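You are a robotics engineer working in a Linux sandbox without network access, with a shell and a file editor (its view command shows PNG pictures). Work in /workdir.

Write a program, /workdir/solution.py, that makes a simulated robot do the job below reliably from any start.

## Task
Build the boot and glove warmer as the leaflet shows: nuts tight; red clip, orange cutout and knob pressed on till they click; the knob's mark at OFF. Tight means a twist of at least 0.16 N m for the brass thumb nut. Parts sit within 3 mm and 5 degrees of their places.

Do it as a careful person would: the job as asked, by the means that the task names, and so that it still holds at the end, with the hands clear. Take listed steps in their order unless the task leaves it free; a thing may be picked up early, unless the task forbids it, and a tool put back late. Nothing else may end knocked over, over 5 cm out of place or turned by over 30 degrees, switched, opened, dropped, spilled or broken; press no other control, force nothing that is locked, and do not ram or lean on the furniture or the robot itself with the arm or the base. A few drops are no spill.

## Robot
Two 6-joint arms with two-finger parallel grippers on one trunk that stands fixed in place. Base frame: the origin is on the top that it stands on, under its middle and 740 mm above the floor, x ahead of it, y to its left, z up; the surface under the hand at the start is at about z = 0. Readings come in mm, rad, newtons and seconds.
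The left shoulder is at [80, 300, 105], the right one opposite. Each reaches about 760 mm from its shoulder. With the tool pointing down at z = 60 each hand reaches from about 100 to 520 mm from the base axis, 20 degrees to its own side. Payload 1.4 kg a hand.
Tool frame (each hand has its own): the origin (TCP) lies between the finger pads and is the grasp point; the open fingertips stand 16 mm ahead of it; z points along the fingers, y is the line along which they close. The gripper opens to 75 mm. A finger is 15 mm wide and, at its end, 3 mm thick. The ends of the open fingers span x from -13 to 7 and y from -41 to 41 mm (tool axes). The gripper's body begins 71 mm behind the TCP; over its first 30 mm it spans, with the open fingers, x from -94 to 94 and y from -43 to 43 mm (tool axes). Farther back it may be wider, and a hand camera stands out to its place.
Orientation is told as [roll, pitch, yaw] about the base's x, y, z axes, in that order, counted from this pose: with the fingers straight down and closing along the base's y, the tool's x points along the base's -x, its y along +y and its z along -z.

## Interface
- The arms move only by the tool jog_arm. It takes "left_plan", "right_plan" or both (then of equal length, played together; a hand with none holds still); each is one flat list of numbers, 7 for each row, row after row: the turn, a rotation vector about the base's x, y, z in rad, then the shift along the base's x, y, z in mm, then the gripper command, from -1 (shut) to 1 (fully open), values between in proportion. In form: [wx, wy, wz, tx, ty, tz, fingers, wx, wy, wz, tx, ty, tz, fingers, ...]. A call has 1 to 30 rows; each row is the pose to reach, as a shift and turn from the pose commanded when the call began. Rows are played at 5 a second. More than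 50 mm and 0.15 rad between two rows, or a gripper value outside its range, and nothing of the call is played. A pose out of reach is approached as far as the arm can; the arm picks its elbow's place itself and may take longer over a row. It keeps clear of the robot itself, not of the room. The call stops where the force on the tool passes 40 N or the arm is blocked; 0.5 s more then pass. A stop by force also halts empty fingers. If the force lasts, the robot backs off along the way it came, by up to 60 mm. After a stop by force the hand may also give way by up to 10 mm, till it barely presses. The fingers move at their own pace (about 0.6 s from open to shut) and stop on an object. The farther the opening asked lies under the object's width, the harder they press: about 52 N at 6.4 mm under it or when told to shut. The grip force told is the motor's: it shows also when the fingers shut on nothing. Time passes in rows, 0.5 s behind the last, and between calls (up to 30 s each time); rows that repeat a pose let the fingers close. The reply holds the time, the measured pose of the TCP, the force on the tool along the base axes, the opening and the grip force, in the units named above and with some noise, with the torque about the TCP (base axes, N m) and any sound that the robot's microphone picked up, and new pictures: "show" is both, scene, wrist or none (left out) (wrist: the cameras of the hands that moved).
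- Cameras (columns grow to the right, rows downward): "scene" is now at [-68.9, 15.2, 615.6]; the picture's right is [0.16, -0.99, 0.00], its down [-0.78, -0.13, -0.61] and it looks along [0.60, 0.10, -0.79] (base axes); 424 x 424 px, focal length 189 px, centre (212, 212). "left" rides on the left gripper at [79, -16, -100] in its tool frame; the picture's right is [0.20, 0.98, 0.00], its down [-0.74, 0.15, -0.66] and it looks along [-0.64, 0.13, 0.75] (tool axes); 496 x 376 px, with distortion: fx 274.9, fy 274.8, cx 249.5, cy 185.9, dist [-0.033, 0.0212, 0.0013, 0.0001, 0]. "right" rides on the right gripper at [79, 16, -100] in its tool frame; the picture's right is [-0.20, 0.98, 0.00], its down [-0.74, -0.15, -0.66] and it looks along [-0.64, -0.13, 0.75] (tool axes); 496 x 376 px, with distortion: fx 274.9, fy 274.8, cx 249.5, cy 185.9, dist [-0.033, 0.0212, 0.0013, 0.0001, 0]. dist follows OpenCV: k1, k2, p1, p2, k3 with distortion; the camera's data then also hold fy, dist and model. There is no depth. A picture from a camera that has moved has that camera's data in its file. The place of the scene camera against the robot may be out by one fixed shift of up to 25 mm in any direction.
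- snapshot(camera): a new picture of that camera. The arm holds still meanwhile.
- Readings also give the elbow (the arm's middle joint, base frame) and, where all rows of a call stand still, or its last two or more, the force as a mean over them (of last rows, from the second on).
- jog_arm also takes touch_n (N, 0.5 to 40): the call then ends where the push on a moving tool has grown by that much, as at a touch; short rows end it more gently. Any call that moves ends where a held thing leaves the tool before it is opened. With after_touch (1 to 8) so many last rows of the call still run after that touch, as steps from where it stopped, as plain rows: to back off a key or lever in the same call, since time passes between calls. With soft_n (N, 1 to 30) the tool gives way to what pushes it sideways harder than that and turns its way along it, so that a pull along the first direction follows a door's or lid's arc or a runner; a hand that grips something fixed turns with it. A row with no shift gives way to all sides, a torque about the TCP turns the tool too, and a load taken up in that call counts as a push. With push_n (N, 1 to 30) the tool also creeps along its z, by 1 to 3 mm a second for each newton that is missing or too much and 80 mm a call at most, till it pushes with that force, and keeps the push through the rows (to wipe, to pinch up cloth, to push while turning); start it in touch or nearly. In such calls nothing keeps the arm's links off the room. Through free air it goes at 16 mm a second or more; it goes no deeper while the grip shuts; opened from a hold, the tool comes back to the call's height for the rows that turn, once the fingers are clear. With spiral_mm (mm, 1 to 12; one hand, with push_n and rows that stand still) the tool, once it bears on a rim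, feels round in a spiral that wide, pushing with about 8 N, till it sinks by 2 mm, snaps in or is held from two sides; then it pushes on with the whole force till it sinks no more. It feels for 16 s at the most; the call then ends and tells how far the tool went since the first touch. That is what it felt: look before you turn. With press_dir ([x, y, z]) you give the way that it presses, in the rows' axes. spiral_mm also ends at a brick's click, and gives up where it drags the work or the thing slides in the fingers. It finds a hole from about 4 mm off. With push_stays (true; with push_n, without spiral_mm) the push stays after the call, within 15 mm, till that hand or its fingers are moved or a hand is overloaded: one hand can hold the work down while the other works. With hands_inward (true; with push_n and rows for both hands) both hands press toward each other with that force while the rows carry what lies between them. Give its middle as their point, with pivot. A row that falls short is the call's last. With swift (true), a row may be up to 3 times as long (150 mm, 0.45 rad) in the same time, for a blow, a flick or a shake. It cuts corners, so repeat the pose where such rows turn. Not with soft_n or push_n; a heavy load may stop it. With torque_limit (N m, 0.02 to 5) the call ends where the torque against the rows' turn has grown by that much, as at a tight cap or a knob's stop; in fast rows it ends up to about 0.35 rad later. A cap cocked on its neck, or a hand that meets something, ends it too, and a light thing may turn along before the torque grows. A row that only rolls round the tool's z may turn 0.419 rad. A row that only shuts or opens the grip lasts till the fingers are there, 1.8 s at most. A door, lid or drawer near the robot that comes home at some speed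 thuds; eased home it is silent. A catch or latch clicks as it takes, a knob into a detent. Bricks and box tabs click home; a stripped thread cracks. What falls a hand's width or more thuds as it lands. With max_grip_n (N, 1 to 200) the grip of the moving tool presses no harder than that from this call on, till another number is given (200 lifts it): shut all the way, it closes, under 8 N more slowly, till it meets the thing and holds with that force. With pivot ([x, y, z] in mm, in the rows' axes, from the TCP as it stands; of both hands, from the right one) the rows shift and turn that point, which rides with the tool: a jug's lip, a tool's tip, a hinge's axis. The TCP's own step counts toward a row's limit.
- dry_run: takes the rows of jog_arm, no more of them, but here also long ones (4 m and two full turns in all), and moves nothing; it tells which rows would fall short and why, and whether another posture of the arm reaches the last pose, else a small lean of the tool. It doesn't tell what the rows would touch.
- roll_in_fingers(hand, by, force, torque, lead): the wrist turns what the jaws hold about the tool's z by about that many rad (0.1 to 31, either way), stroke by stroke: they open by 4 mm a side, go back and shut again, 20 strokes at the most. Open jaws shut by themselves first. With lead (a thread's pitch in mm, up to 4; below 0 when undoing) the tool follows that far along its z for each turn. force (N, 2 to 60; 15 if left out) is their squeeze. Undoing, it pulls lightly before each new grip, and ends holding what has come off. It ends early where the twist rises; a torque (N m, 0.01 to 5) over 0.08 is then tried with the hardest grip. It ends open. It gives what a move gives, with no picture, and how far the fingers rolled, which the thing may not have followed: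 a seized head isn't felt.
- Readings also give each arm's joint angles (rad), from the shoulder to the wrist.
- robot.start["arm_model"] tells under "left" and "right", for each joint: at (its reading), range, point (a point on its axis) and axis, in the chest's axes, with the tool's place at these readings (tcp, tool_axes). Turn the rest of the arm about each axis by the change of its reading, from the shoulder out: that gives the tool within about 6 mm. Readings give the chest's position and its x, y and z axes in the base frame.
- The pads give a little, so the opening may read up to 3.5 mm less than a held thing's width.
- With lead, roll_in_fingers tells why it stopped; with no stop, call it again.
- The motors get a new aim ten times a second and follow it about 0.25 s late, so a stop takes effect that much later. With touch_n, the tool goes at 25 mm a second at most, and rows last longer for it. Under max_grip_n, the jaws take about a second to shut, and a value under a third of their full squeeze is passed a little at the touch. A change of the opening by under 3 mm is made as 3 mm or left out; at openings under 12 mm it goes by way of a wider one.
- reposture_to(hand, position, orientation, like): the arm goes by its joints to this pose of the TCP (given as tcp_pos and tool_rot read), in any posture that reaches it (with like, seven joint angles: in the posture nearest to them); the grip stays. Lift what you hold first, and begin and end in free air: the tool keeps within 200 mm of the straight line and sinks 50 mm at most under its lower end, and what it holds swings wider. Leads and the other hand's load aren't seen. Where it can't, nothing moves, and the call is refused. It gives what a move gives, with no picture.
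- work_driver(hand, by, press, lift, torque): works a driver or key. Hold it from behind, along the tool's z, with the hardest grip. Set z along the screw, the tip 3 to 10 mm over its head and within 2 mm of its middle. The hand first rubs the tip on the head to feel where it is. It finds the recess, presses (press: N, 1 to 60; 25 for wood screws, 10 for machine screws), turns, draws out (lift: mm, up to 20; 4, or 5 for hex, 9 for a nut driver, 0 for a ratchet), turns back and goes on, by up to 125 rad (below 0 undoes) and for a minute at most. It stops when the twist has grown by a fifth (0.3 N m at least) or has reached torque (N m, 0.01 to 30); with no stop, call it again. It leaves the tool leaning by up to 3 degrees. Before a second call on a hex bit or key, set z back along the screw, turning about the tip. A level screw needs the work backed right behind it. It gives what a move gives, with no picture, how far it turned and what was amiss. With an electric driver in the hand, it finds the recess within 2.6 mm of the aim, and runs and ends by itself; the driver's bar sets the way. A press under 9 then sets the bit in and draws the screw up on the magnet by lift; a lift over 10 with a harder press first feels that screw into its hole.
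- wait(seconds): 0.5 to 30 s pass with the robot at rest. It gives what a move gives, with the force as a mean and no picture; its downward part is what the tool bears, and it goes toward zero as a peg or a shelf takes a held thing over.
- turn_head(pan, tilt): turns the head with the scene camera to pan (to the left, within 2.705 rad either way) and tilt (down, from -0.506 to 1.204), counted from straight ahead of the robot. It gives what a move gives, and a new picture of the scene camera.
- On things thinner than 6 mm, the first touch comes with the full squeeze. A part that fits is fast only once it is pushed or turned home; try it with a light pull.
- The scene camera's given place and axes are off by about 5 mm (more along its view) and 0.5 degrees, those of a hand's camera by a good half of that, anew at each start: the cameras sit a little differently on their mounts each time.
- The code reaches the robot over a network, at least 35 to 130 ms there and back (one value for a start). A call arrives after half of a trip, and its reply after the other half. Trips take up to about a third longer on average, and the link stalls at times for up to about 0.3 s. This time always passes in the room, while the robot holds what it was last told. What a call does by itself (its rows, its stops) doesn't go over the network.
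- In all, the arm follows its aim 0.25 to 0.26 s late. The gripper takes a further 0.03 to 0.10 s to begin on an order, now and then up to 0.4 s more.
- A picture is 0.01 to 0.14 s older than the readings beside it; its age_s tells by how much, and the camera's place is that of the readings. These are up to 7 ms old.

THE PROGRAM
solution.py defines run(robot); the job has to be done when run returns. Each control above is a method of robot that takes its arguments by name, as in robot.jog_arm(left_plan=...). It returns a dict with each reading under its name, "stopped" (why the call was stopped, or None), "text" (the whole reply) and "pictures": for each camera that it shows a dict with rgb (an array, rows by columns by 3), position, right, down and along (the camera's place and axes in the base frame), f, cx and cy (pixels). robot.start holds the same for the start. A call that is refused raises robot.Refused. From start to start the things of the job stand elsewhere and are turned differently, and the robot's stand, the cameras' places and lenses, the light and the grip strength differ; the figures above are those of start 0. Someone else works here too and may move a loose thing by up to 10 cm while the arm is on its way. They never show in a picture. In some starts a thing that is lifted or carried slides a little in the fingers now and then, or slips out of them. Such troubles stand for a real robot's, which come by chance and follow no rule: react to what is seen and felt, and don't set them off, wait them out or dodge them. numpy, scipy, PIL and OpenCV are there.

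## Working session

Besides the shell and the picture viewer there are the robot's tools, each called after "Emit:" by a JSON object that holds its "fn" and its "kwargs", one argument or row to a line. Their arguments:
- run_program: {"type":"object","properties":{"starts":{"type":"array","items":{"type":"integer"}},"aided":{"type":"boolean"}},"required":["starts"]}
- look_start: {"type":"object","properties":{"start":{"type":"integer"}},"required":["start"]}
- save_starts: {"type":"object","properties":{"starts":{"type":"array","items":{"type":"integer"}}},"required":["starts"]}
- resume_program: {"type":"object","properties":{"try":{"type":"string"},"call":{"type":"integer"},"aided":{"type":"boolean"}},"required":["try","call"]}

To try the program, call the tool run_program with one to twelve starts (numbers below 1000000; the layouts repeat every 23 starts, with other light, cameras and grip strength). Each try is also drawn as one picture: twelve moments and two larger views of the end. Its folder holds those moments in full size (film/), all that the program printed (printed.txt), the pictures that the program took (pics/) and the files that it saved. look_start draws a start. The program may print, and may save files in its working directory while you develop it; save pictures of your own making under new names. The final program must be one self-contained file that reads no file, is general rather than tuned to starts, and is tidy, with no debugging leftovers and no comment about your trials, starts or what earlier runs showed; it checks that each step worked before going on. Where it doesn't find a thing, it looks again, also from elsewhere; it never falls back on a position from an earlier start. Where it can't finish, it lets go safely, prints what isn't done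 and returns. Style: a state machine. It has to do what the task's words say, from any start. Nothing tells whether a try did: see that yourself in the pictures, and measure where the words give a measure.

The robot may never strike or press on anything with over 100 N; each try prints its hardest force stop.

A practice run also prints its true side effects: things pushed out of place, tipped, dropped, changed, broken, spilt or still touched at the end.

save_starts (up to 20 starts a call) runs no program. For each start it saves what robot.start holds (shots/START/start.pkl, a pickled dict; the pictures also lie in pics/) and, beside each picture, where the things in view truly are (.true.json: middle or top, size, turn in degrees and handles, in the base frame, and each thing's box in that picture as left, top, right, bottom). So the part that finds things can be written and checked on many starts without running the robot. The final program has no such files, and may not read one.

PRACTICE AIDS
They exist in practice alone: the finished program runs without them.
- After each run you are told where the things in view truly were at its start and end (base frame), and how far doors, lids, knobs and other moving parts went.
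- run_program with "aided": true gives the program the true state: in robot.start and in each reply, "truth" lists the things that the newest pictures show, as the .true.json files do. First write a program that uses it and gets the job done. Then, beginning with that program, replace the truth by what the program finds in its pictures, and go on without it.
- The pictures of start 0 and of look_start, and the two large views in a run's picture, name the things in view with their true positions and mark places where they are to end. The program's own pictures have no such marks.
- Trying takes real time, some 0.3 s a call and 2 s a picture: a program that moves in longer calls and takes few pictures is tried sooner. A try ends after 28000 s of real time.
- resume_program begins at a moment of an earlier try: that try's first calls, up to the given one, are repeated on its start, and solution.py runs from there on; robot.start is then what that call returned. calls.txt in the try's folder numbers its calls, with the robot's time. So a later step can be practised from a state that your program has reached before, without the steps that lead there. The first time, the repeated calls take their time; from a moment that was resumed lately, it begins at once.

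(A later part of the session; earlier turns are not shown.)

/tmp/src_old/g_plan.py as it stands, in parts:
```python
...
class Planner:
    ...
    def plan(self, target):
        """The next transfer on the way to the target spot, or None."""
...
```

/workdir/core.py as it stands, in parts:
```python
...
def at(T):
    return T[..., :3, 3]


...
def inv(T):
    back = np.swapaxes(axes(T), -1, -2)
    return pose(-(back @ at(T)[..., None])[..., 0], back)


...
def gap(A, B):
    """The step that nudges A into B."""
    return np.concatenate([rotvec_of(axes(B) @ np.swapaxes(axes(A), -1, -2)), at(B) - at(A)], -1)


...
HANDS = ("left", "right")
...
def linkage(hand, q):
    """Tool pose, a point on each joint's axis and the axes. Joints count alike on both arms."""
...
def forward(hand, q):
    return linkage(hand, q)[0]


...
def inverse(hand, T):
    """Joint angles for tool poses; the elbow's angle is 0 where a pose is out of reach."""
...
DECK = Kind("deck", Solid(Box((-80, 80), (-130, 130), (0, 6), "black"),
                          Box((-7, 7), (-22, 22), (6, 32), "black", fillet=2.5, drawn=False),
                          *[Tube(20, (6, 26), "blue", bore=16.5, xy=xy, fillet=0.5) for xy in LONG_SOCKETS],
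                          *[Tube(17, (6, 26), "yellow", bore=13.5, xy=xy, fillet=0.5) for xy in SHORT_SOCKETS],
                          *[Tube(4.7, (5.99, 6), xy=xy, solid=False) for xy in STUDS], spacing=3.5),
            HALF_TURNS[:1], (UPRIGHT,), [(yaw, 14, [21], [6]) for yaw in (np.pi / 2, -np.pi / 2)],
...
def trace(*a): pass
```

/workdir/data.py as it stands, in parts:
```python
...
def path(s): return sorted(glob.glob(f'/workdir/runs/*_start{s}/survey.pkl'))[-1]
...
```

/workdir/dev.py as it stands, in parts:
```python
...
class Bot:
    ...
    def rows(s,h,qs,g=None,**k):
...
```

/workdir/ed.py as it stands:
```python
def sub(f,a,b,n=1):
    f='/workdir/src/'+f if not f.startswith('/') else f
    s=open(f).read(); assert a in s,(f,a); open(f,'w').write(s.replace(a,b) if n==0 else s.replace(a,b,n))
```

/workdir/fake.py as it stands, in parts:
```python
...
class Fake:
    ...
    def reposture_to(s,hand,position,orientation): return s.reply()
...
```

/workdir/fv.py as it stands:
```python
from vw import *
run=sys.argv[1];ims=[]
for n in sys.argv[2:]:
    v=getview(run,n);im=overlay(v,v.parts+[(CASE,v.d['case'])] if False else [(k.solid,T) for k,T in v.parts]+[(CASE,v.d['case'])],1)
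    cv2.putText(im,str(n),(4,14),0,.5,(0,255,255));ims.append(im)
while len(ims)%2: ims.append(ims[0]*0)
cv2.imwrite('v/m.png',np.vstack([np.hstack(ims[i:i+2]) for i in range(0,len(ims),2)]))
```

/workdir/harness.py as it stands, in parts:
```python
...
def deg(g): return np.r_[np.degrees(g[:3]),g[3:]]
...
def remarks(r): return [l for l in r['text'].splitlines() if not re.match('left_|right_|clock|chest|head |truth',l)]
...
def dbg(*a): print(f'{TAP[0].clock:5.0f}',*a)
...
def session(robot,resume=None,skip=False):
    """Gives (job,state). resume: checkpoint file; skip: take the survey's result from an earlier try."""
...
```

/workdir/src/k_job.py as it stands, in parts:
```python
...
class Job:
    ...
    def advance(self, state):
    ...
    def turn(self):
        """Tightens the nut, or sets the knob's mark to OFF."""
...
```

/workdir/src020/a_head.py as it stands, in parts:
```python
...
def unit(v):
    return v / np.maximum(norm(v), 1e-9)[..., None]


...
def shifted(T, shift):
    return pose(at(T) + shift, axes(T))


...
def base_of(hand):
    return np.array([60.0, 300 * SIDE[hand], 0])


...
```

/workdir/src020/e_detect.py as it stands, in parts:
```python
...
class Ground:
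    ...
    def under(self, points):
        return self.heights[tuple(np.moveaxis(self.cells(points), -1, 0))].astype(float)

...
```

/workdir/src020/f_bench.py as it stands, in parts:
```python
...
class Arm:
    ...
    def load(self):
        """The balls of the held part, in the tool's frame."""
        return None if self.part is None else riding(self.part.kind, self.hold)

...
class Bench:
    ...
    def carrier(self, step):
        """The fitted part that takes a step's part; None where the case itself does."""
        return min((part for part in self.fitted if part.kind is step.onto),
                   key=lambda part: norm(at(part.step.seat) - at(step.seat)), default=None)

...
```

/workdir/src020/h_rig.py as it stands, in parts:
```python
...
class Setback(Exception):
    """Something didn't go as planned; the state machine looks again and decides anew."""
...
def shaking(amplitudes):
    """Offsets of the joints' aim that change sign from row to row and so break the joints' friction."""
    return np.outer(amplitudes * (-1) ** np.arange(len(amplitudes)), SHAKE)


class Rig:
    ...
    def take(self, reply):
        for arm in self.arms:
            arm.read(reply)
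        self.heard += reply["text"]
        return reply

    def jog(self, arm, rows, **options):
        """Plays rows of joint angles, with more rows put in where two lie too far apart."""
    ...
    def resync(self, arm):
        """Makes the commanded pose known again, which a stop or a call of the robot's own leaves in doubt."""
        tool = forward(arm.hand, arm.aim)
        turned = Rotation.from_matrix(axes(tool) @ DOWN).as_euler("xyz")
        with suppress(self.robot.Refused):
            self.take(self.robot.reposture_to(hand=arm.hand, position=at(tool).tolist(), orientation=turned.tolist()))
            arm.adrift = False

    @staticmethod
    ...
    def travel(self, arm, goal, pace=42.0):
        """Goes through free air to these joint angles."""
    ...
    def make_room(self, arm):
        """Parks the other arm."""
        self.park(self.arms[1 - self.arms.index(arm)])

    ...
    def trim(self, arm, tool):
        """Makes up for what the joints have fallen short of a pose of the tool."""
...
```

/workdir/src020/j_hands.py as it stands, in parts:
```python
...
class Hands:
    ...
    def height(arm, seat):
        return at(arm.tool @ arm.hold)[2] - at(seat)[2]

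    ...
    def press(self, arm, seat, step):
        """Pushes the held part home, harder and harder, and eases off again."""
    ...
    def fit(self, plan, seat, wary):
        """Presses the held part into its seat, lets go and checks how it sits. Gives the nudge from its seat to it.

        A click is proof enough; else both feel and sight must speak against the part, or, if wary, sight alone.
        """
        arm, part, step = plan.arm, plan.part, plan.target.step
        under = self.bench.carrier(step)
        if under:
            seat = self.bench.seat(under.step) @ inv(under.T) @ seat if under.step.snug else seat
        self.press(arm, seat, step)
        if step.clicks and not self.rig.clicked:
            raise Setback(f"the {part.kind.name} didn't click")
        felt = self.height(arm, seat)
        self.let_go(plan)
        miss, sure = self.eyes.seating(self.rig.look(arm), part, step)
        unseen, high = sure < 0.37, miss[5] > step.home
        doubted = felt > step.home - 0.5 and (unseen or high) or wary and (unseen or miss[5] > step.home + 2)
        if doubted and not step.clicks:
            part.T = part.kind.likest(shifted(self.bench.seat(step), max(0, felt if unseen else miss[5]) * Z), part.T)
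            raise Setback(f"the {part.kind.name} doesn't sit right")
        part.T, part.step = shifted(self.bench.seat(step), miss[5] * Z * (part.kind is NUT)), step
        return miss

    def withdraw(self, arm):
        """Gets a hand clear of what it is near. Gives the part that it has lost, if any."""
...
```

```bash
cd /workdir && for s in 37 31; do grep -B7 -A4 "force on the tool passed" runs/020_start$s/log.txt | cut -c1-420; echo; done; awk '$1>=1345 && $1<=1392' runs/020_start25/log.txt | grep -v trim | cut -c1-150
```

```text
  564   [view 277]
  564   case 0.94 87 [ 0.  -0.1  0.1 -0.   0.  -0.3] sight 0.95 144
  564   hold 0.69 278 [-0.1  0.   0.1 -0.4 -0.1 -0.3]
  568   hover [ 0.5  0.5 -0.1 -1.5  1.7 23.4] [0. 0. 0.]
  572   seek [ 0.6  0.1 -0.1 -0.7  1.9 14.5] [-1.1 -0.4 -3.8]
  574   lower [ 0.6  0.5  0.1 -0.5  1.6  1.7] [ 0.6 -0.8 -3. ]
  575   lower [ 0.2  0.1  0.1 -0.2  1.   0.2] [0.  0.5 2.9]
  576 STOP ["left joints allow a turn about the tool's z of: [4.189, 0.0]", 'stops so far: 1, the hardest at 40 N', 'stopped in row 1 (left hand): the force on the tool passed its limit at 40 N (the readings are from after the stop); the commanded pose is now the measured one'] [-0.2 -0.1  2.1  1.1 -0.2  1.9] [-0.2 -0.1  2.1  1.1 -0.3  1.9]
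  577   push 4 [ 0.2 -0.8 -0.1  3.4  0.8  1. ] [-0.2  0.4  0.1] []
  578   eased [-0.1 -0.6 -0.2  2.3 -0.4  0.5] [ 3.8  0.1 -0.7]
  582   [view 288]
  582   case 0.86 145 [-0.   0.  -0.2  1.  -0.3  1.3] sight 0.7 205

  625   [view 318]
  625   case 0.0 0 [0. 0. 0. 0. 0. 0.] sight 0.98 34
  625   hold 0.65 302 [-0.3  0.1  0.1  0.1 -0.  -0.3]
  628   hover [ 0.4  0.7 -0.1 -2.2  1.5 23.1] [0. 0. 0.]
  632   seek [ 0.9  0.6  0.1 -1.   2.5 13.6] [-0.7 -1.  -2.7]
  634   lower [ 0.5  0.6  0.2 -0.2  1.7  1.6] [ 1.9 -0.4 -2.1]
  635   lower [ 0.1  0.3  0.1 -0.5  0.6 -0.2] [ 1.6 -0.2 -0.4]
  638 STOP ["left joints allow a turn about the tool's z of: [4.014, -0.175]", 'stops so far: 1, the hardest at 40 N', 'stopped in row 6 (left hand): the force on the tool passed its limit at 40 N (the readings are from after the stop); the commanded pose is now the measured one'] [-0.2  0.1  1.9  1.2  0.   1.7] [-0.2  0.1  1.9  1.2 -0.   1.7]
  638   push 4 [-0.3 -0.8 -0.7  3.8 -0.9  1.4] [-2.4  0.6 -2.1] []
  640   eased [-0.1 -0.8 -0.5  3.5 -1.3  0.7] [ 1.8  0.9 -3. ]
  643   [view 329]
  643   case 0.9 165 [ 0.2  0.  -1.   4.  -1.8 -0.7] sight 0.59 301

 1346   [view 703]
 1346   case 0.88 98 [-0.1 -0.1 -0.3  0.2 -0.5  0.7] sight 0.98 59
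 1346   under 0.87 58 [ 0.7  0.9 -0.  -0.1 -0.3 -0. ]
 1346   seating 0.87 73 [-0.6 -1.1  0.2 -0.4  0.1  0.3]
 1346 == choose call 703
 1346 blue nozzle left c5.5 w40 t38>38 [126. 185.   6.]>[ 40. -51. 206.] hold[15. -0. 23.]
 1352   [view 706]
 1352   near ['0.88/73/0.97', '0.88/73/0.97', '0.89/73/0.98', '0.82/75/0.91', '0.20/69/0.82'] 0 0.97 [ 0.1 -0.2 -0.  -1.5  0.7  0.4]
 1358   closed 39.1 40 [ 0.   0.6  0.2  0.2  0.  -4.5]
 1359   [view 712]
 1359   hold 0.85 54 [ 0.1 -0.7 -0.1 -0.8  0.2 -0.4]
 1359 == choose call 712
 1359 blue nozzle left c5.6 w40 t36>36 [123. 186.  30.]>[ 40. -51. 206.] hold[11.  0. 19.]
 1359 == deliver call 712
 1365   [view 714]
 1365   case 0.0 0 [0. 0. 0. 0. 0. 0.] sight 1.0 51
 1365   under 0.79 94 [-0.2  0.8  0.  -0.  -0.  -0.2]
 1365   hold 0.84 54 [-0.1 -0.3  0.  -0.8  0.3 -0.5]
 1370   [view 717]
 1370   case 0.98 5 [-0.2 -0.  -0.   0.1 -1.3  0.4] sight 0.98 58
 1370   under 0.89 48 [-0.1  1.3 -0.  -0.1 -0.1 -0.2]
 1370   hold 0.89 54 [-0.1 -0.8  0.  -0.9  0.3 -0.4]
 1373   hover [ 0.6  0.5  0.1 -0.5  1.6 12.8] [0. 0. 0.]
 1376   seek [ 0.6  0.3 -0.2 -0.4  1.2  6.4] [-3.7  3.8 -2.7]
 1378   lower [-1.6 -1.   0.3  2.4 -5.   5.1] [ 1.4 -0.5  3.4]
 1380   lower [-1.3 -0.9  0.2  2.9 -4.8  5.2] [-1.1  0.3  0.6]
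 1382   push 4 [-1.3 -0.2  0.2  4.5 -4.6  4.3] [ 0.4 -0.2  2.4] []
 1384   push 8 [-1.4 -0.4  0.1  4.6 -4.7  3.4] [ 0.8 -0.6  8.1] []
 1385   push 12 [-1.4 -0.3 -0.1  3.3 -6.3  1.1] [ 2.3 -0.5 11.6] []
 1387   push 12 [-1.6 -0.5  0.   4.8 -7.   0.6] [-1.4  0.6  8.6] []
 1389   push 16 [-1.9 -0.7 -0.1  6.2 -8.7 -1.3] [-1.5  0.6 12. ] []
 1391   push 16 [-1.9 -0.6 -0.1  6.2 -9.1 -1.4] [ 1.  -0.9 12.6] []
 1392   push 20 [-1.3 -0.  -0.   5.4 -8.1 -4.2] [ 1.6 -1.4 18.1] []
```

```bash
cd /workdir && for s in 25 38 40 26 29 30 32 33 35; do echo -n "$s: "; awk '/ deck (left|right)/{p=1} /Fitted the deck/{p=0} p' runs/020_start$s/log.txt | grep -E "lower|push|eased| case" | tail -5 | sed 's/^ *[0-9]* *//; s/  */ /g; s/sight.*//; s/\[\]//' | tr '\n' '|' | cut -c1-330; echo; done; grep -n "" runs/020_start37/calls.txt | sed -n 280,286p | cut -c1-600
```

```text
25: case 0.69 77 [-0. -0.1 0.1 -0.2 -0.2 0.1] |lower [ 0.1 0.3 -0.1 -0. 0. -0. ] [-0.8 1.5 -0.1]|push 4 [-0.1 0.2 -0.2 -0.5 -0.2 -0.1] [ 3.4 -2. 4.4] |eased [-0.1 0.1 0. -0.2 0. 0.2] [ 2. -2.7 0.1]|case 0.72 115 [ 0. -0.2 0.1 0. 0.1 0.3] |

38: lower [ 0. 0.6 0.3 -0.8 -0.3 2.6] [ 2.1 -0.1 -2.4]|lower [-0.2 0.1 0.1 0.5 -0.9 0.4] [ 2. -0.5 2.8]|push 4 [-0.3 0.2 0. -0.5 -0.8 -0.2] [ 0.2 -0.3 3. ] |eased [-0.2 0.1 0.2 -0.5 -0.2 0.5] [-0.5 -0.5 -3.7]|case 0.72 116 [ 0. -0.3 0.1 -0.5 -0.2 -0.1] |

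40: case 0.0 0 [0. 0. 0. 0. 0. 0.] |lower [ 0.3 0.4 0.2 -0.2 1.3 1.4] [ 0. -0.3 -1.4]|push 4 [ 0.1 0.1 0.2 -0.3 1. 0.1] [ 1.2 -0.5 3.3] |eased [-0.1 -0. 0.1 -0.4 0.3 0.5] [ 1.5 0. -1.7]|case 0.88 153 [ 0. -0.1 -0. -0.2 0. -0. ] |

26: lower [ 0.1 0.6 0.2 -0.1 -0.6 3.2] [ 1.7 -2.6 -0.9]|lower [-0.2 0.1 0.1 0.1 -1. 0.4] [ 0. 1.4 -1. ]|push 4 [-0.3 0.1 0.1 0.2 -1.3 0.2] [ 2.5 -0.4 2.6] |eased [-0.2 0.1 0. 0.3 -0.9 0.3] [-0.4 -0.3 -2.5]|case 0.84 106 [-0.1 -0.3 -0. -0.1 -0.7 -0.1] |

29: lower [0.4 0.4 0. 0.3 1.5 3.4] [ 4.3 0.1 -0.9]|lower [ 0.2 0.2 0.3 0.1 1. -0.1] [-0.6 -0.2 0.3]|push 4 [ 0.2 0.1 0.3 0.3 1.1 -0.2] [2.4 0.4 4. ] |eased [ 0.1 0. 0.1 -0.2 0.4 0.2] [ 2.5 -0.9 -1.4]|case 0.86 166 [ 0. 0.1 0. -0.1 0. -0.3] |

30: lower [ 0.1 0.8 -0. -0.8 -0.4 2.7] [ 2.3 -0.4 -1.1]|lower [-0.2 0. -0.2 -0.8 -1.1 1.8] [1.7 0.2 4.1]|push 4 [-0.1 0.2 -0.3 -0.6 -0.9 1.5] [3.6 0. 4.2] |eased [-0.3 0.1 -0.1 -0.8 -1.2 2. ] [-1.3 0.7 -1.9]|case 0.88 170 [ 0.1 0.1 0. -0.2 0.1 -0.3] |

32: case 0.64 78 [-0. -0. 0. 0.4 -1.4 -0.1] |lower [ 0.2 0.3 0.1 -1. 0.3 1.2] [ 2.1 -1.1 -1.3]|push 4 [-0.1 0.3 -0.1 -1. -0.5 -0. ] [ 0.5 -1.7 3.7] |eased [-0.1 0.1 -0. -0.9 -0.3 0.6] [ 2. -2.6 0.2]|case 0.68 112 [-0. -0.2 -0. -0.4 -0.8 0.1] |

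33: lower [0.3 0.5 0.3 0.2 0.3 1.5] [ 1.3 -0.9 0.1]|lower [ 0. -0.1 0.1 -0.1 -0. -0.1] [ 2.7 -0.7 3. ]|push 4 [ 0.1 -0.1 -0. 1.2 0.4 -0.5] [1.5 1. 5.7] |eased [ 0. -0.3 -0.2 0.8 0.1 0.2] [ 1.1 -0.5 -1.6]|case 0.86 165 [-0. 0.1 0. 0.3 -0. 0.1] |

35: lower [ 0.6 0.5 -0. -0.5 1.4 2.2] [ 2.5 -0.2 -2.2]|lower [ 0.2 -0. -0. 0.3 0.5 -0.6] [ 0.1 -0.1 1.1]|push 4 [ 0.2 -0. -0.1 -0.1 0.5 -0.8] [-0.4 0.4 3. ] |eased [-0.1 -0.1 0.1 0.1 -0.1 -0.2] [ 0.7 0.4 -1.9]|case 0.85 168 [-0. 0. 0. 0.1 0. 0. ] |

280:280 573.5 s jog_arm
281:281 575.3 s jog_arm
282:282 576.1 s jog_arm
283:283 577.0 s reposture_to
284:284 578.4 s jog_arm
285:285 579.3 s jog_arm
286:286 580.6 s jog_arm
```

```bash
cd /workdir && grep -h -o "hardest at [0-9]* N" runs/01[5-9]*/log.txt runs/020*/log.txt | sort | uniq -c; cat > tq.py <<'EOF'
import sys,pickle,numpy as np
np.set_printoptions(precision=3,suppress=True,linewidth=200)
f=open(f'runs/{sys.argv[1]}/trace.pkl','rb');a,b=int(sys.argv[2]),int(sys.argv[3])
while True:
    try: n,fn,hand,aim,rows,q,bias,part,force=pickle.load(f)
    except EOFError: break
    if a<=n<=b: print(n,fn,hand[0],'aim',rows[-1],'q-aim',q-rows[-1],'bias',bias,force.round(1))
EOF
python3 tq.py 020_start25 713 730; python3 fv.py 020_start25 717 734 738 743
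```

```text
     10 hardest at 40 N
713 travel l aim [-0.683  0.392  0.841  1.285 -0.219 -0.274] q-aim [-0.007 -0.029  0.051 -0.034  0.005  0.019] bias [ 0.001  0.011 -0.02   0.02  -0.006 -0.004] [-3.6  2.7 -4.4]
715 follow l aim [-0.666  0.359  0.952  1.213 -0.253 -0.287] q-aim [-0.009 -0.011  0.041 -0.037  0.015  0.018] bias [ 0.001  0.011 -0.02   0.02  -0.006 -0.004] [ 0.4 -1.5  0.3]
716 settle l aim [-0.672  0.365  0.95   1.218 -0.244 -0.278] q-aim [ 0.002 -0.012  0.044 -0.03   0.004  0.004] bias [ 0.001  0.011 -0.02   0.02  -0.006 -0.004] [ 3.3 -3.   2.5]
718 settle l aim [-0.671  0.396  0.897  1.254 -0.247 -0.277] q-aim [ 0.    -0.018  0.055 -0.035  0.008  0.003] bias [ 0.     0.011 -0.02   0.02  -0.005 -0.004] [-0.1  0.6 -1.9]
719 shove l aim [-0.672  0.4    0.951  1.255 -0.242 -0.277] q-aim [-0.003 -0.039  0.054 -0.075  0.002 -0.002] bias [ 0.     0.013 -0.02   0.02  -0.006 -0.003] [-3.7  3.8 -2.7]
720 shove l aim [-0.672  0.361  1.059  1.167 -0.243 -0.277] q-aim [-0.005 -0.034  0.018 -0.07  -0.004  0.017] bias [ 0.     0.013 -0.02   0.02  -0.006 -0.003] [ 1.4 -0.5  3.4]
721 shove l aim [-0.672  0.361  1.059  1.167 -0.243 -0.277] q-aim [-0.003 -0.027  0.007 -0.061 -0.004  0.013] bias [ 0.     0.013 -0.02   0.02  -0.006 -0.003] [-1.1  0.3  0.6]
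722 shove l aim [-0.685  0.346  1.09   1.173 -0.22  -0.275] q-aim [ 0.003 -0.029  0.004 -0.087 -0.015  0.011] bias [ 0.     0.013 -0.02   0.02  -0.006 -0.003] [ 0.4 -0.2  2.4]
723 shove l aim [-0.685  0.366  1.111  1.211 -0.213 -0.275] q-aim [ 0.002 -0.054 -0.005 -0.136 -0.02   0.01 ] bias [ 0.     0.013 -0.02   0.02  -0.006 -0.003] [ 0.8 -0.6  8.1]
724 shove l aim [-0.685  0.385  1.134  1.248 -0.205 -0.275] q-aim [-0.001 -0.076 -0.015 -0.182 -0.03   0.012] bias [ 0.     0.013 -0.02   0.02  -0.006 -0.003] [ 2.3 -0.5 11.6]
725 shove l aim [-0.686  0.381  1.149  1.237 -0.205 -0.275] q-aim [ 0.001 -0.071 -0.026 -0.18  -0.029  0.013] bias [ 0.     0.013 -0.02   0.02  -0.006 -0.003] [-1.4  0.6  8.6]
726 shove l aim [-0.686  0.402  1.167  1.277 -0.198 -0.275] q-aim [ 0.001 -0.093 -0.031 -0.238 -0.041  0.012] bias [ 0.     0.013 -0.02   0.02  -0.006 -0.003] [-1.5  0.6 12. ]
727 shove l aim [-0.686  0.402  1.167  1.277 -0.198 -0.275] q-aim [-0.    -0.09  -0.036 -0.235 -0.04   0.013] bias [ 0.     0.013 -0.02   0.02  -0.006 -0.003] [ 1.  -0.9 12.6]
728 shove l aim [-0.686  0.423  1.184  1.319 -0.19  -0.275] q-aim [ 0.    -0.104 -0.056 -0.265 -0.047  0.013] bias [ 0.     0.013 -0.02   0.02  -0.006 -0.003] [ 1.6 -1.4 18.1]
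729 shove l aim [-0.686  0.423  1.184  1.319 -0.19  -0.275] q-aim [ 0.001 -0.099 -0.064 -0.258 -0.046  0.013] bias [ 0.     0.013 -0.02   0.02  -0.006 -0.003] [ 0.3 -0.5 17.5]
730 shove l aim [-0.685  0.318  1.1    1.112 -0.228 -0.275] q-aim [-0.003 -0.009  0.021 -0.066 -0.01   0.01 ] bias [ 0.     0.013 -0.02   0.02  -0.006 -0.003] [ 4.1 -3.   3.5]
```

View /workdir/v/m.png

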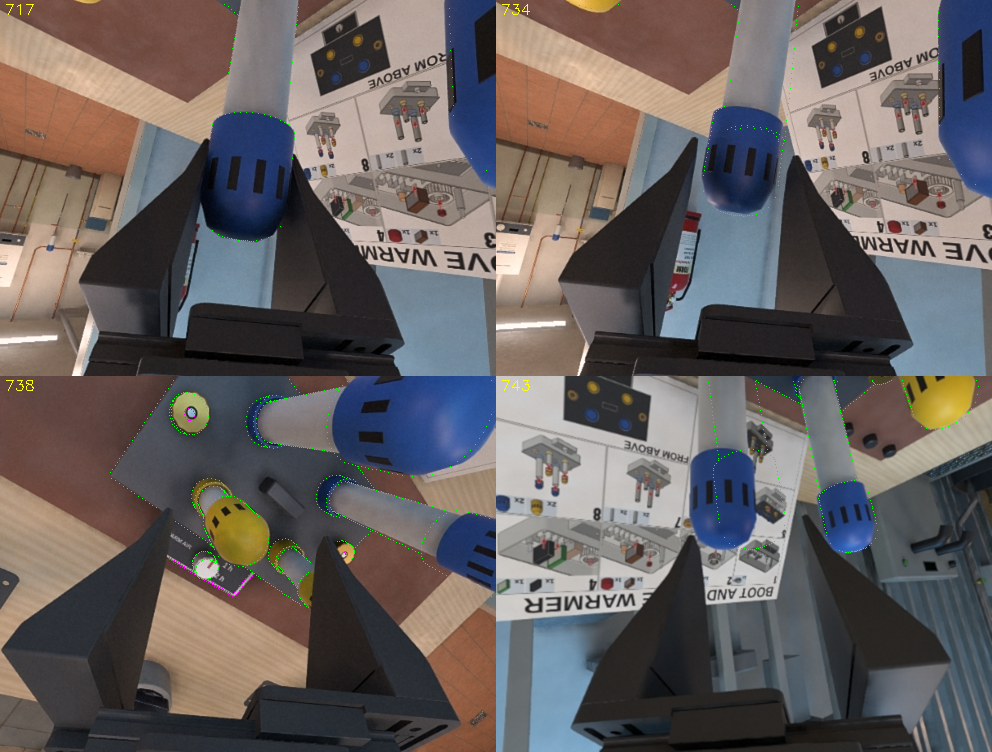

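```bash
cd /workdir && cat > tq2.py <<'EOF'
import sys,pickle,numpy as np
sys.path.insert(0,'/workdir')
from core import *
np.set_printoptions(precision=1,suppress=True,linewidth=200)
def load(run):
    f=open(f'runs/{run}/trace.pkl','rb');out=[]
    while True:
        try: out.append(pickle.load(f))
        except EOFError: return out
if __name__=='__main__':
  for run in sys.argv[1:]:
    for h in HANDS:
        s=[]
        for n,fn,hand,aim,rows,q,bias,part,force in load(run):
            if fn=='travel' and hand==h:
                g=gap(forward(h,rows[-1]),forward(h,q));w=inverse(h,forward(h,q))
                c=lambda q:linkage(h,q)[1][3]
                d=c(q)-c(rows[-1]);s.append(f'{n}:{d[0]:.0f},{d[1]:.0f},{d[2]:.0f}')
        print(run,h,' '.join(s[::2]))
EOF
python3 tq2.py 020_start25 020_start40
```

```text
020_start25 left 5:3,2,-2 9:-1,3,1 13:2,-2,1 17:3,1,1 20:-4,-2,-0 24:3,-1,-3 28:2,1,3 32:-1,-0,-3 35:2,-1,-2 38:1,2,1 41:2,1,-1 255:1,1,-6 270:1,-0,2 406:1,-0,-2 523:4,0,-8 549:3,-2,-9 575:-3,3,-0 604:-1,3,-4 677:-5,2,1 704:-0,0,0 736:3,-1,-3 740:4,2,-6 755:3,-0,-4 770:0,-2,-6 785:1,2,-2
020_start25 right 6:3,-3,-1 44:1,5,-1 48:-1,1,3 51:0,2,-1 54:4,-0,-2 57:-1,4,4 61:4,0,-0 65:3,-1,-3 68:-1,2,-2 71:1,-1,-0 81:5,0,-2 89:-1,-3,2 104:-3,-2,-1 128:4,3,-4 153:1,-0,2 176:-3,1,6 200:2,2,-3 223:-4,1,3 232:-2,-5,6 272:-3,-3,4 281:0,-3,3 299:3,0,-1 322:1,-1,1 414:-2,-3,-2 513:0,-2,1 633:1,-3,2 659:-1,-1,2 741:-3,-4,1
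020_start40 left 5:2,1,-2 9:2,-0,0 12:2,-0,1 15:2,-1,2 19:-2,0,4 22:2,2,-4 25:0,-3,2 29:1,-4,-1 33:3,-1,-1 35:1,1,1 39:-3,-2,1 43:2,1,-0 71:-2,3,4 96:-2,4,5 121:-1,4,4 145:-2,3,6 168:3,2,-1 197:2,-3,-2 228:0,3,3 238:-4,-0,2 262:-1,2,-0 277:-2,4,4 306:-2,4,2 315:2,0,-3 409:2,1,-1 540:-3,-1,4 569:-1,-1,4 597:-3,-2,1 606:4,0,-3 636:4,-1,-3 683:-3,11,6 729:0,-2,3 746:-3,2,3 783:2,-2,-0 809:2,-3,-1 836:-2,1,0 861:-2,2,0
020_start40 right 6:1,-0,1 47:1,-4,3 51:-2,-1,1 54:2,3,-3 58:-0,-1,-2 61:-1,1,-2 65:2,-1,1 69:1,-1,2 171:1,-3,3 180:1,2,-0 212:-1,-2,6 227:2,-2,-2 419:-0,-2,0 679:1,-2,0 727:2,8,-9 737:1,-1,0
```

```bash
cd /workdir && cat > tq3.py <<'EOF'
from tq2 import *
import glob
np.set_printoptions(precision=1,suppress=True,linewidth=200)
for run in sorted(glob.glob('runs/020*')):
  for h in HANDS:
    s=[]
    for n,fn,hand,aim,rows,q,bias,part,force in load(run[5:]):
        if fn=='settle' and hand==h:
            g=gap(forward(h,rows[-1]),forward(h,q));c=lambda q:linkage(h,q)[1][3];d=c(q)-c(rows[-1]);o=unit(c(q)[:2]-base_of(h)[:2])
            if not s or s[-1][0]!=part or n-s[-1][1]>12: s.append((part,n,f'{part[:2]}{q[2]:.1f}:{d[:2]@o:.0f},{d[2]:.0f}'))
    if s: print(run[-2:],h[0],' '.join(x[2] for x in s))
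EOF
python3 tq3.py
```

```text
25 l de1.3:4,-7 sh1.5:-0,-3 sh1.2:-0,-4 lo1.2:-1,-5 lo0.9:0,-8 bl1.1:-0,-6 bl1.0:1,-6 bl0.9:-1,-3
25 r or0.7:1,1 fa1.0:0,-1 he1.0:1,-5 re0.7:-2,3 du1.1:0,-2 ch1.3:-1,-2 kn1.4:0,-1 th0.8:2,-3 th1.3:1,-3 ye0.8:3,-6 ye1.2:2,-2
26 l or1.6:1,-0 fa2.0:1,-2 he1.6:2,-3 re1.8:0,-1 du1.5:1,-3 de1.5:4,-7 sh1.6:1,-3 sh2.0:-1,-3 lo1.3:1,-3 lo1.1:2,-6 ye1.7:0,-3 bl1.2:1,-4 bl0.9:0,-3
26 r ch1.2:1,-1 kn1.1:0,-1 th0.8:1,-2 th1.1:3,-6 ye1.0:1,-2
29 l or1.8:0,-1 fa1.9:0,-1 he2.0:-0,-2 re1.9:0,-1 du1.8:1,-1 de1.8:1,-4 kn2.2:-0,-1 th2.3:0,-2 sh1.7:1,-1 sh1.7:1,-0 lo1.4:0,-0 lo1.7:0,-2 ye1.7:0,-0 ye1.6:2,-1 bl1.3:1,-0 bl1.2:1,-0
29 r ch0.9:1,-3 th1.0:0,-1
30 l or1.8:-0,-1 fa1.9:1,-1 he2.2:1,-3 re1.9:0,-1 du1.8:1,-1 de1.8:2,-6 kn2.2:0,-1 th2.1:1,-2 sh1.7:2,-2 sh1.6:1,-1 lo1.9:0,-2 lo1.8:0,-2 ye1.6:1,-2 ye1.7:2,-1 bl1.3:2,-1 bl1.1:1,-1
30 r ch0.7:0,-2 th1.0:2,-6
31 l or1.8:0,-1 fa1.9:0,-2 he2.0:0,-3 re1.9:-0,-2 du1.8:-0,-1 ch1.7:1,-2 de1.8:2,-5 kn2.2:-1,-1 th1.9:2,-1 sh1.7:1,-1 sh1.6:1,-1 lo1.4:3,-2 lo1.6:2,-2 ye1.6:1,-0 ye1.7:1,-1 bl1.3:1,-2 bl1.2:2,-2
31 r th0.9:3,-1
32 l re1.9:1,-1 de1.5:3,-7 th1.7:-0,-3 sh1.7:0,-3 sh1.4:1,-5 lo1.4:-0,-4 lo1.0:1,-7 bl1.3:0,-4 bl1.0:1,-5
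32 r or1.1:0,-3 fa0.9:1,-5 he1.2:3,-8 du1.4:1,-3 ch1.5:1,-3 kn1.5:1,-3 th1.5:-0,-1 ye0.9:0,-3 ye1.2:2,-2
33 l or1.8:1,-1 fa1.9:-0,-2 he2.0:1,-1 re1.9:1,-1 de1.8:2,-4 kn2.2:-0,-2 th2.3:2,-2 sh1.8:0,-1 sh1.8:0,-1 lo1.8:2,-1 lo1.3:2,-2 ye1.7:2,-1 ye1.7:1,-1 bl1.3:1,-1 bl1.2:1,-2
33 r du0.7:1,-1 ch0.7:-0,0 th0.9:1,-3
34 l or1.8:-0,-2 fa2.0:1,-1 he2.3:0,-2 re1.9:-0,-1 du1.9:-0,-1 ch1.7:-0,-1 de1.7:2,-5 kn2.2:1,-1 th2.3:0,-2 sh1.8:1,-2 sh1.7:1,-1 lo1.3:1,-2 lo1.3:1,-2 ye1.7:0,-1 ye1.6:1,-1 bl1.3:1,-1 bl1.2:2,-2
34 r th0.9:0,-0
35 l or1.8:0,-0 fa1.9:1,-1 he1.9:1,-4 re1.9:-1,-0 du1.8:1,-1 de1.8:3,-4 kn2.2:1,-1 th1.7:1,-2 sh1.8:1,-2 sh1.6:1,-1 lo1.4:2,-2 lo1.3:1,-2 ye1.7:0,-1 ye1.6:1,-1 bl1.3:1,-1 bl1.2:2,-1
35 r ch0.8:0,-3 th1.0:-3,-3
37 l or1.9:2,-2 fa2.1:0,-0 re2.0:-1,0 ch1.8:0,-2 de2.0:3,-4 kn2.2:0,-1 th2.2:1,-2 sh1.8:1,-1 sh1.7:1,-2 lo1.5:1,-1 lo1.4:0,-1 ye1.7:1,-2 bl1.4:1,-1 bl1.2:0,-2
37 r he1.0:1,-3 du0.9:1,-4 th1.3:4,-2 ye1.0:-0,-2
38 l or1.9:-0,-2 fa1.9:1,-1 he2.0:0,-3 re2.0:1,-1 du1.9:0,-1 de1.8:1,-5 kn2.3:-0,-2 th1.7:1,-2 sh1.7:0,-1 sh1.7:-0,-0 lo1.3:0,-1 lo1.3:1,-2 ye1.7:1,-1 ye1.6:0,-1 bl1.2:0,-1 bl1.1:0,-0
38 r ch0.6:1,-4 th1.0:2,-6
40 l or1.7:1,-2 fa1.9:1,-2 he1.9:1,-2 re1.8:-0,-1 du1.9:-0,-1 ch1.6:0,-1 de1.7:2,-5 kn2.2:-1,-1 th2.0:-1,-2 sh1.7:0,-1 sh2.0:0,-1 lo1.4:0,-1 lo1.5:1,-2 lo1.4:6,-6 lo1.4:7,-9 lo1.4:-3,4 lo1.4:-2,3 lo1.3:-1,2 lo1.2:0,-1 ye1.6:2,-2 ye1.7:-0,-1 bl1.3:1,-1 bl1.1:1,-1
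40 r th1.0:0,0
```

```bash
cd /workdir && python3 - <<'EOF'
from ed import sub
sub('h_rig.py','''            self.take(self.robot.reposture_to(hand=arm.hand, position=at(tool).tolist(), orientation=turned.tolist()))
''','''            self.take(self.robot.reposture_to(hand=arm.hand, position=at(tool).tolist(), orientation=turned.tolist()))
            dbg('  resync', deg(gap(tool, forward(arm.hand, arm.q))), remarks(self.robot.last)[1:])  #DEV
''')
EOF
python3 build.py; cat > solution.py <<'EOF'
import sys,os
os.environ['OPENBLAS_NUM_THREADS']='1'
sys.path.insert(0,'/workdir')
from harness import *
def run(robot):
    job,state=session(robot,'/workdir/runs/020_start25/ck321.pkl')
    rig=job.rig;arm=rig.arms[0];A=np.array([0.0,0.1,1.3,1.2,0,0])
    def probe(tag):
        rig.travel(arm,A);out=[]
        for k in range(2):
            rig.jog(arm,A+shaking(np.r_[np.linspace(0.03,0.005,12),0]));out.append(deg(gap(forward('left',A),forward('left',arm.q))))
        dbg('PROBE',tag,*out)
    job.hands.withdraw(arm);probe('first')
    for k in range(3):
        rig.jog(arm,[A+[0.05*(-1)**k,0.05*(-1)**k,0,0,0,0]]*2);rig.resync(arm);probe('after free resync')
    job.turn();job.hands.withdraw(arm);probe('after turn')
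    rig.resync(arm);probe('after free resync')
EOF
grep -n "== turn" runs/020_start25/log.txt
```

```text
275:  595 == turn call 321
340:  845 == turn call 427
```

Emit:
{"fn": "resume_program", "kwargs": {
  "try": "020_start25",
  "call": 321
}}

```text
start 25: the program ran to its end; ended at 856 s after 104 calls; force stops 0; side effects: none; picture: runs/021_start25/film.png
truly, at the start (base frame, mm): white fan wheel middle [445.0, -145.0, 20.0], turned -90.0 degrees; copper heater block middle [332.0, -369.0, 26.0], turned -86.0 degrees; green dust filter middle [455.0, -280.0, 29.0], turned -90.0 degrees; black charcoal filter middle [486.0, -391.0, 23.0], turned 106.0 degrees; black warmer deck middle [235.0, 423.0, 22.0], turned 81.0 degrees; long air pipe middle [496.0, 447.0, 81.0], turned -3.0 degrees; blue boot nozzle middle [402.0, 452.0, 32.0], turned 0.0 degrees; short air pipe middle [411.0, 352.0, 51.0], turned -10.0 degrees; yellow glove nozzle middle [285.0, -235.0, 32.0], turned -90.0 degrees; long air pipe middle [485.0, 330.0, 81.0], turned -131.0 degrees; blue boot nozzle middle [470.0, 240.0, 32.0], turned -79.0 degrees; short air pipe middle [476.0, 167.0, 51.0], turned -32.0 degrees; yellow glove nozzle middle [218.0, -338.0, 32.0], turned 99.0 degrees; red fan clip middle [460.0, -92.0, 12.0], turned 175.0 degrees; orange thermal cutout middle [530.0, -219.0, 8.0], turned 36.0 degrees; brass thumb nut middle [413.0, -393.0, 8.0], turned 85.0 degrees
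truly, at the end (base frame, mm): black warmer deck middle [344.0, 55.0, 82.0], turned -90.0 degrees; long air pipe middle [496.0, 447.0, 81.0], turned -3.0 degrees; blue boot nozzle middle [402.0, 452.0, 32.0], turned 0.0 degrees; short air pipe middle [411.0, 352.0, 51.0], turned -10.0 degrees; yellow glove nozzle middle [285.0, -235.0, 32.0], turned -90.0 degrees; long air pipe middle [485.0, 330.0, 81.0], turned -131.0 degrees; blue boot nozzle middle [470.0, 240.0, 32.0], turned -79.0 degrees; short air pipe middle [476.0, 167.0, 51.0], turned -32.0 degrees; yellow glove nozzle middle [218.0, -338.0, 32.0], turned 99.0 degrees; brass thumb nut middle [413.0, -393.0, 8.0], turned 85.0 degrees; brass thumb nut middle [344.0, 163.0, 80.0], turned -170.0 degrees; white timer knob middle [234.0, 55.0, 46.0], turned -89.0 degrees; warmer leaflet middle [610.0, 55.0, 133.0], turned -90.0 degrees; grey warmer case middle [319.0, 55.0, 47.0], turned -90.0 degrees; brown parts board middle [345.0, 55.0, 11.0], turned -90.0 degrees
```

```bash
cd /workdir && grep -E "PROBE|resync|STOP|twist|Trace|Error" runs/021_start25/log.txt | cut -c1-330
```

```text
  603 PROBE first [ 0.   0.3 -0.1 -1.2  1.  -1.3] [ 0.1  0.3 -0.1  0.  -0.6 -1.1]
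  605   resync [ 0.1 -0.6 -0.2 -0.9 -0.9  3.2] []
  612 PROBE after free resync [-0.1  0.4  0.  -0.4  1.  -2.2] [-0.1  0.2 -0.2 -1.2 -1.  -2.2]
  614   resync [-0.1  0.7  0.2  1.3  0.9 -5.6] []
  622 PROBE after free resync [-0.1  0.3 -0.1  0.3 -0.4 -2.7] [-0.   0.1  0.  -0.7 -0.6 -0.2]
  623   resync [ 0.  -0.5 -0.2 -1.9 -1.1  4.3] []
  631 PROBE after free resync [ 0.1  0.5 -0.1 -1.  -0.3 -1.7] [-0.   0.  -0.   0.3 -0.8 -1.2]
  830 STOP ["left joints allow a turn about the tool's z of: [0.698, -3.491]", 'stopped in row 13 (left hand): the torque grew by the amount asked; the commanded pose is now the measured one'] [-0.6  0.1  1.8  1.2 -0.  -1.9] [-0.6  0.2  1.7  1.2  0.  -1.2]
  831   resync [-0.  -0.1  0.1  0.2  0.3 -0. ] []
  833   twist [-0.9  1.3 -0.3  0.3 -2.6 -6. ] [-0.1 -0.1  0.2] []
  834   twist [-1.1  0.1 -1.2  1.4  0.9 -1.9] [-0.1 -0.2  0.3] []
  848 PROBE after turn [-0.1  0.3 -0.2  0.4 -0.5 -1.5] [-0.1  0.4 -0.1 -0.9  0.7 -1.8]
  849   resync [-0.1  0.4 -0.2 -0.8  0.2 -1.7] []
  856 PROBE after free resync [ 0.   0.2 -0.1 -0.2  1.5 -1.4] [ 0.   0.1 -0.1 -0.3  0.7 -1.5]
```

```bash
cd /workdir && python3 - <<'EOF'
from ed import sub
sub('j_hands.py','''        under = self.bench.carrier(step)
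        if under:
            seat = self.bench.seat(under.step) @ inv(under.T) @ seat if under.step.snug else seat
        self.press(arm, seat, step)
        if step.clicks and not self.rig.clicked:
            raise Setback(f"the {part.kind.name} didn't click")
        felt = self.height(arm, seat)
''','''        under = self.bench.carrier(step)
        on_pipe = under is not None and under.step.snug
        if on_pipe:
            seat = self.bench.seat(under.step) @ inv(under.T) @ seat
        if part.kind is not DECK or self.height(arm, seat) > 1.5:
            self.press(arm, seat, step)
        if step.clicks and not self.rig.clicked:
            raise Setback(f"the {part.kind.name} didn't click")
        felt = self.height(arm, seat)
        if on_pipe:
            self.rig.trim(arm, shifted(arm.tool, (at(seat) - at(arm.tool @ arm.hold)) * [1, 1, 0]))
''')
EOF
python3 build.py; grep -n "== choose" runs/020_start25/log.txt | sed -n 11,16p; cat > solution.py <<'EOF'
import sys,os
os.environ['OPENBLAS_NUM_THREADS']='1'
sys.path.insert(0,'/workdir')
from harness import *
def run(robot):
    job,state=session(robot,'/workdir/runs/020_start25/ck512.pkl')
    rig=job.rig;arm=rig.arms[0];A=np.array([0.3,-0.1,1.3,1.2,0,0])
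    def probe(tag):
        if rig.arms[1].part: return
        rig.make_room(arm);rig.travel(arm,A);out=[]
        for k in range(2):
            rig.jog(arm,A+shaking(np.r_[np.linspace(0.03,0.005,12),0]));out.append(deg(gap(forward('left',A),forward('left',arm.q))))
        dbg('PROBE',tag,*out)
    probe('first')
    while state:
        name=state.__name__;state=job.advance(state)
        if name in('fetch','deliver') and job.plan.arm is arm and state.__name__ in('choose','deliver'): probe(name)
EOF
```

```text
197:  464 == choose call 246
222:  506 == choose call 269
251:  555 == choose call 297
315:  810 == choose call 405
381: 1030 == choose call 512
413: 1075 == choose call 539
```

Emit:
{"fn": "resume_program", "kwargs": {
  "try": "020_start25",
  "call": 512
}}

```text
start 25: the program ran to its end; ended at 1543 s after 275 calls; force stops 0; side effects: none; picture: runs/022_start25/film.png
truly, at the start (base frame, mm): white fan wheel middle [445.0, -145.0, 20.0], turned -90.0 degrees; copper heater block middle [332.0, -369.0, 26.0], turned -86.0 degrees; green dust filter middle [455.0, -280.0, 29.0], turned -90.0 degrees; black charcoal filter middle [486.0, -391.0, 23.0], turned 106.0 degrees; black warmer deck middle [235.0, 423.0, 22.0], turned 81.0 degrees; long air pipe middle [496.0, 447.0, 81.0], turned -3.0 degrees; blue boot nozzle middle [402.0, 452.0, 32.0], turned 0.0 degrees; short air pipe middle [411.0, 352.0, 51.0], turned -10.0 degrees; yellow glove nozzle middle [285.0, -235.0, 32.0], turned -90.0 degrees; long air pipe middle [485.0, 330.0, 81.0], turned -131.0 degrees; blue boot nozzle middle [470.0, 240.0, 32.0], turned -79.0 degrees; short air pipe middle [476.0, 167.0, 51.0], turned -32.0 degrees; yellow glove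 nozzle middle [218.0, -338.0, 32.0], turned 99.0 degrees; red fan clip middle [460.0, -92.0, 12.0], turned 175.0 degrees; orange thermal cutout middle [530.0, -219.0, 8.0], turned 36.0 degrees; brass thumb nut middle [413.0, -393.0, 8.0], turned 85.0 degrees
truly, at the end (base frame, mm): black warmer deck middle [344.0, 55.0, 82.0], turned -90.0 degrees; long air pipe middle [386.0, 3.0, 147.0], turned -5.0 degrees; blue boot nozzle middle [386.0, 107.0, 232.0], turned -60.0 degrees; short air pipe middle [301.0, 107.0, 117.0], turned -111.0 degrees; yellow glove nozzle middle [299.0, 106.0, 172.0], turned -21.0 degrees; long air pipe middle [386.0, 107.0, 147.0], turned -165.0 degrees; blue boot nozzle middle [386.0, 2.0, 232.0], turned -124.0 degrees; short air pipe middle [302.0, 3.0, 117.0], turned -53.0 degrees; yellow glove nozzle middle [301.0, 3.0, 172.0], turned 87.0 degrees; brass thumb nut middle [345.0, -53.0, 80.0], turned 131.0 degrees; brass thumb nut middle [344.0, 163.0, 80.0], turned -170.0 degrees; white timer knob middle [234.0, 55.0, 46.0], turned -89.0 degrees
truly, parts that move: boot dryer key slides from 0 (shut) to 4 (open) mm: -0 at the start, -0 to -0 on the way, -0 at the end
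```

```bash
cd /workdir; grep -E "PROBE|resync|STOP|Fitted|Setback|closed|hover|eased|Trace|Error" runs/022_start25/log.txt | cut -c1-140; grep -A3 eased runs/022_start25/log.txt | grep trim
```

```text
 1042 PROBE first [ 0.  -0.1  0.4 -0.7  1.6 -2.6] [-0.1  0.2  0.4  0.3  1.8 -4.5]
 1050   closed 25.0 26 [ 0.2 -0.2  0.   0.9 -0.1 -0.3]
 1061 PROBE fetch [-0.1  0.4  0.3  0.9  0.2 -5. ] [ 0.1  0.4  0.3 -0.5 -0.3 -5.6]
 1069   hover [ 0.  -0.5  0.4  0.5  1.4 22.5] [0. 0. 0.]
 1089   eased [-0.3 -0.5  0.3  0.5  0.4  0.6] [ 0.2 -0.7  1.8]
Fitted the short pipe.
 1103 PROBE deliver [ 0.1  0.   0.   1.5  0.6 -4.2] [-0.   0.1  0.3  0.7  1.1 -4.7]
 1111   closed 24.8 26 [-0.1 -0.3  0.1  0.3  0.5 -0.1]
 1123 PROBE fetch [-0.1  0.2  0.3  0.1 -0.4 -5.7] [-0.1  0.4  0.3  0.2  0.5 -5.7]
 1131   hover [ 0.2 -0.9  0.1  0.3  0.7 22. ] [0. 0. 0.]
 1151   eased [-0.1 -0.   0.2 -0.6 -0.6  0.2] [ 2.  -2.   0.7]
Fitted the short pipe.
 1164 PROBE deliver [ 0.2 -0.1  0.1  0.8  1.6 -3.8] [ 0.1  0.2  0.4  0.9  1.  -4.6]
 1174   closed 30.2 32 [ 0.  -0.  -0.   0.3  0.2 -1.3]
 1185 PROBE fetch [ 0.   0.5  0.3  1.   0.2 -5.2] [-0.   0.6  0.4 -0.3  0.7 -5.7]
 1196   hover [-0.  -0.3  0.1  0.3  0.  25.3] [0. 0. 0.]
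 1219   eased [0.  0.  0.3 0.2 0.  0.4] [-3.9  1.6 -1.8]
Fitted the long pipe.
 1232 PROBE deliver [ 0.   0.2  0.2  1.2  0.5 -3.7] [-0.   0.1  0.2  0.2  0.4 -3.6]
 1242   closed 31.0 32 [-0.1  0.4  0.2 -0.6 -0.1 -4.3]
 1253 PROBE fetch [-0.2  0.4  0.4  0.4  1.  -5.2] [-0.2  0.6  0.3  0.4  0.5 -6.1]
 1266   hover [ 0.2  0.3  0.1  0.5 -0.5 20.2] [0. 0. 0.]
 1285   eased [-0.1 -0.1  0.4  1.2  0.4 -0.3] [ 0.9 -2.1 -0.6]
Fitted the long pipe.
 1300 PROBE deliver [-0.2  0.   0.2  0.9  0.  -5.7] [ 0.1  0.   0.4  1.9  1.7 -3.8]
 1311   closed 32.6 34 [ 0.3  0.2  0.3 -0.3  0.9 -0.2]
 1326   hover [-0.1  0.2  0.1  0.5  1.2 19. ] [0. 0. 0.]
 1334   hover [-0.3  0.1 -0.3  0.5  1.1 17.3] [0. 0. 0.]
 1343   hover [-0.1  0.1  0.1  0.6 -1.1 18.4] [0. 0. 0.]
 1367   eased [ 0.3  0.1  0.3 -0.7  2.8 -0.5] [2.7 4.2 2.1]
Fitted the yellow nozzle.
 1384   closed 32.9 34 [ 0.   0.3  0.  -0.7  1.  -0.7]
 1399   hover [ 0.2 -0.1  0.  -0.3  0.  20.6] [0. 0. 0.]
 1414   eased [-0.  -0.1  0.1 -0.9  0.5  0.5] [-1.  -0.8 -1.9]
Fitted the yellow nozzle.
 1431   closed 39.1 40 [ 0.1  0.3  0.1 -0.3 -0.4 -1.5]
 1442 PROBE fetch [-0.3  0.3  0.4  1.1  1.4 -5.2] [-0.1  0.2  0.2  0.6  0.9 -3.9]
 1450   hover [-0.4 -0.6  0.1  0.9  1.2 21.4] [0. 0. 0.]
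 1465   eased [-0.4 -0.4  0.1  0.  -0.1  0.8] [-5.   2.3 -5. ]
Fitted the blue nozzle.
 1478 PROBE deliver [-0.2  0.2  0.4  1.1  0.6 -5.8] [ 0.2  0.   0.   0.6  0.1 -4.6]
 1488   closed 38.9 40 [-0.1 -0.6 -0.1  4.1 -0.8  2.7]
 1499 PROBE fetch [-0.2  0.2  0.3  1.4  1.2 -4.6] [ 0.1  0.3  0.2  0.9 -0.3 -5.8]
 1508   hover [ 0.3 -0.2  0.2 -0.9 -0.4 20. ] [0. 0. 0.]
 1527   eased [-0.3 -0.1 -0.1 -0.6 -0.6  1.3] [-1.8  0.4 -2. ]
Fitted the blue nozzle.
 1541 PROBE deliver [-0.1 -0.1  0.5  1.4  0.4 -3.5] [-0.1  0.2  0.5  0.7  0.6 -4.3]
 1368   trim [-0.4  0.1 -0.1  0.1 -1.   0. ]
 1368   trim [-0.4  0.1 -0.1  0.1 -1.   0. ]
 1414   trim [ 0.   0.   0.   0.9 -0.5  0. ]
 1414   trim [ 0.   0.   0.   0.9 -0.5  0. ]
 1465   trim [ 0.   0.   0.  -0.   0.1  0. ]
 1465   trim [ 0.   0.   0.  -0.   0.1  0. ]
 1527   trim [0.  0.  0.  0.6 0.6 0. ]
 1527   trim [0.  0.  0.  0.6 0.6 0. ]
```

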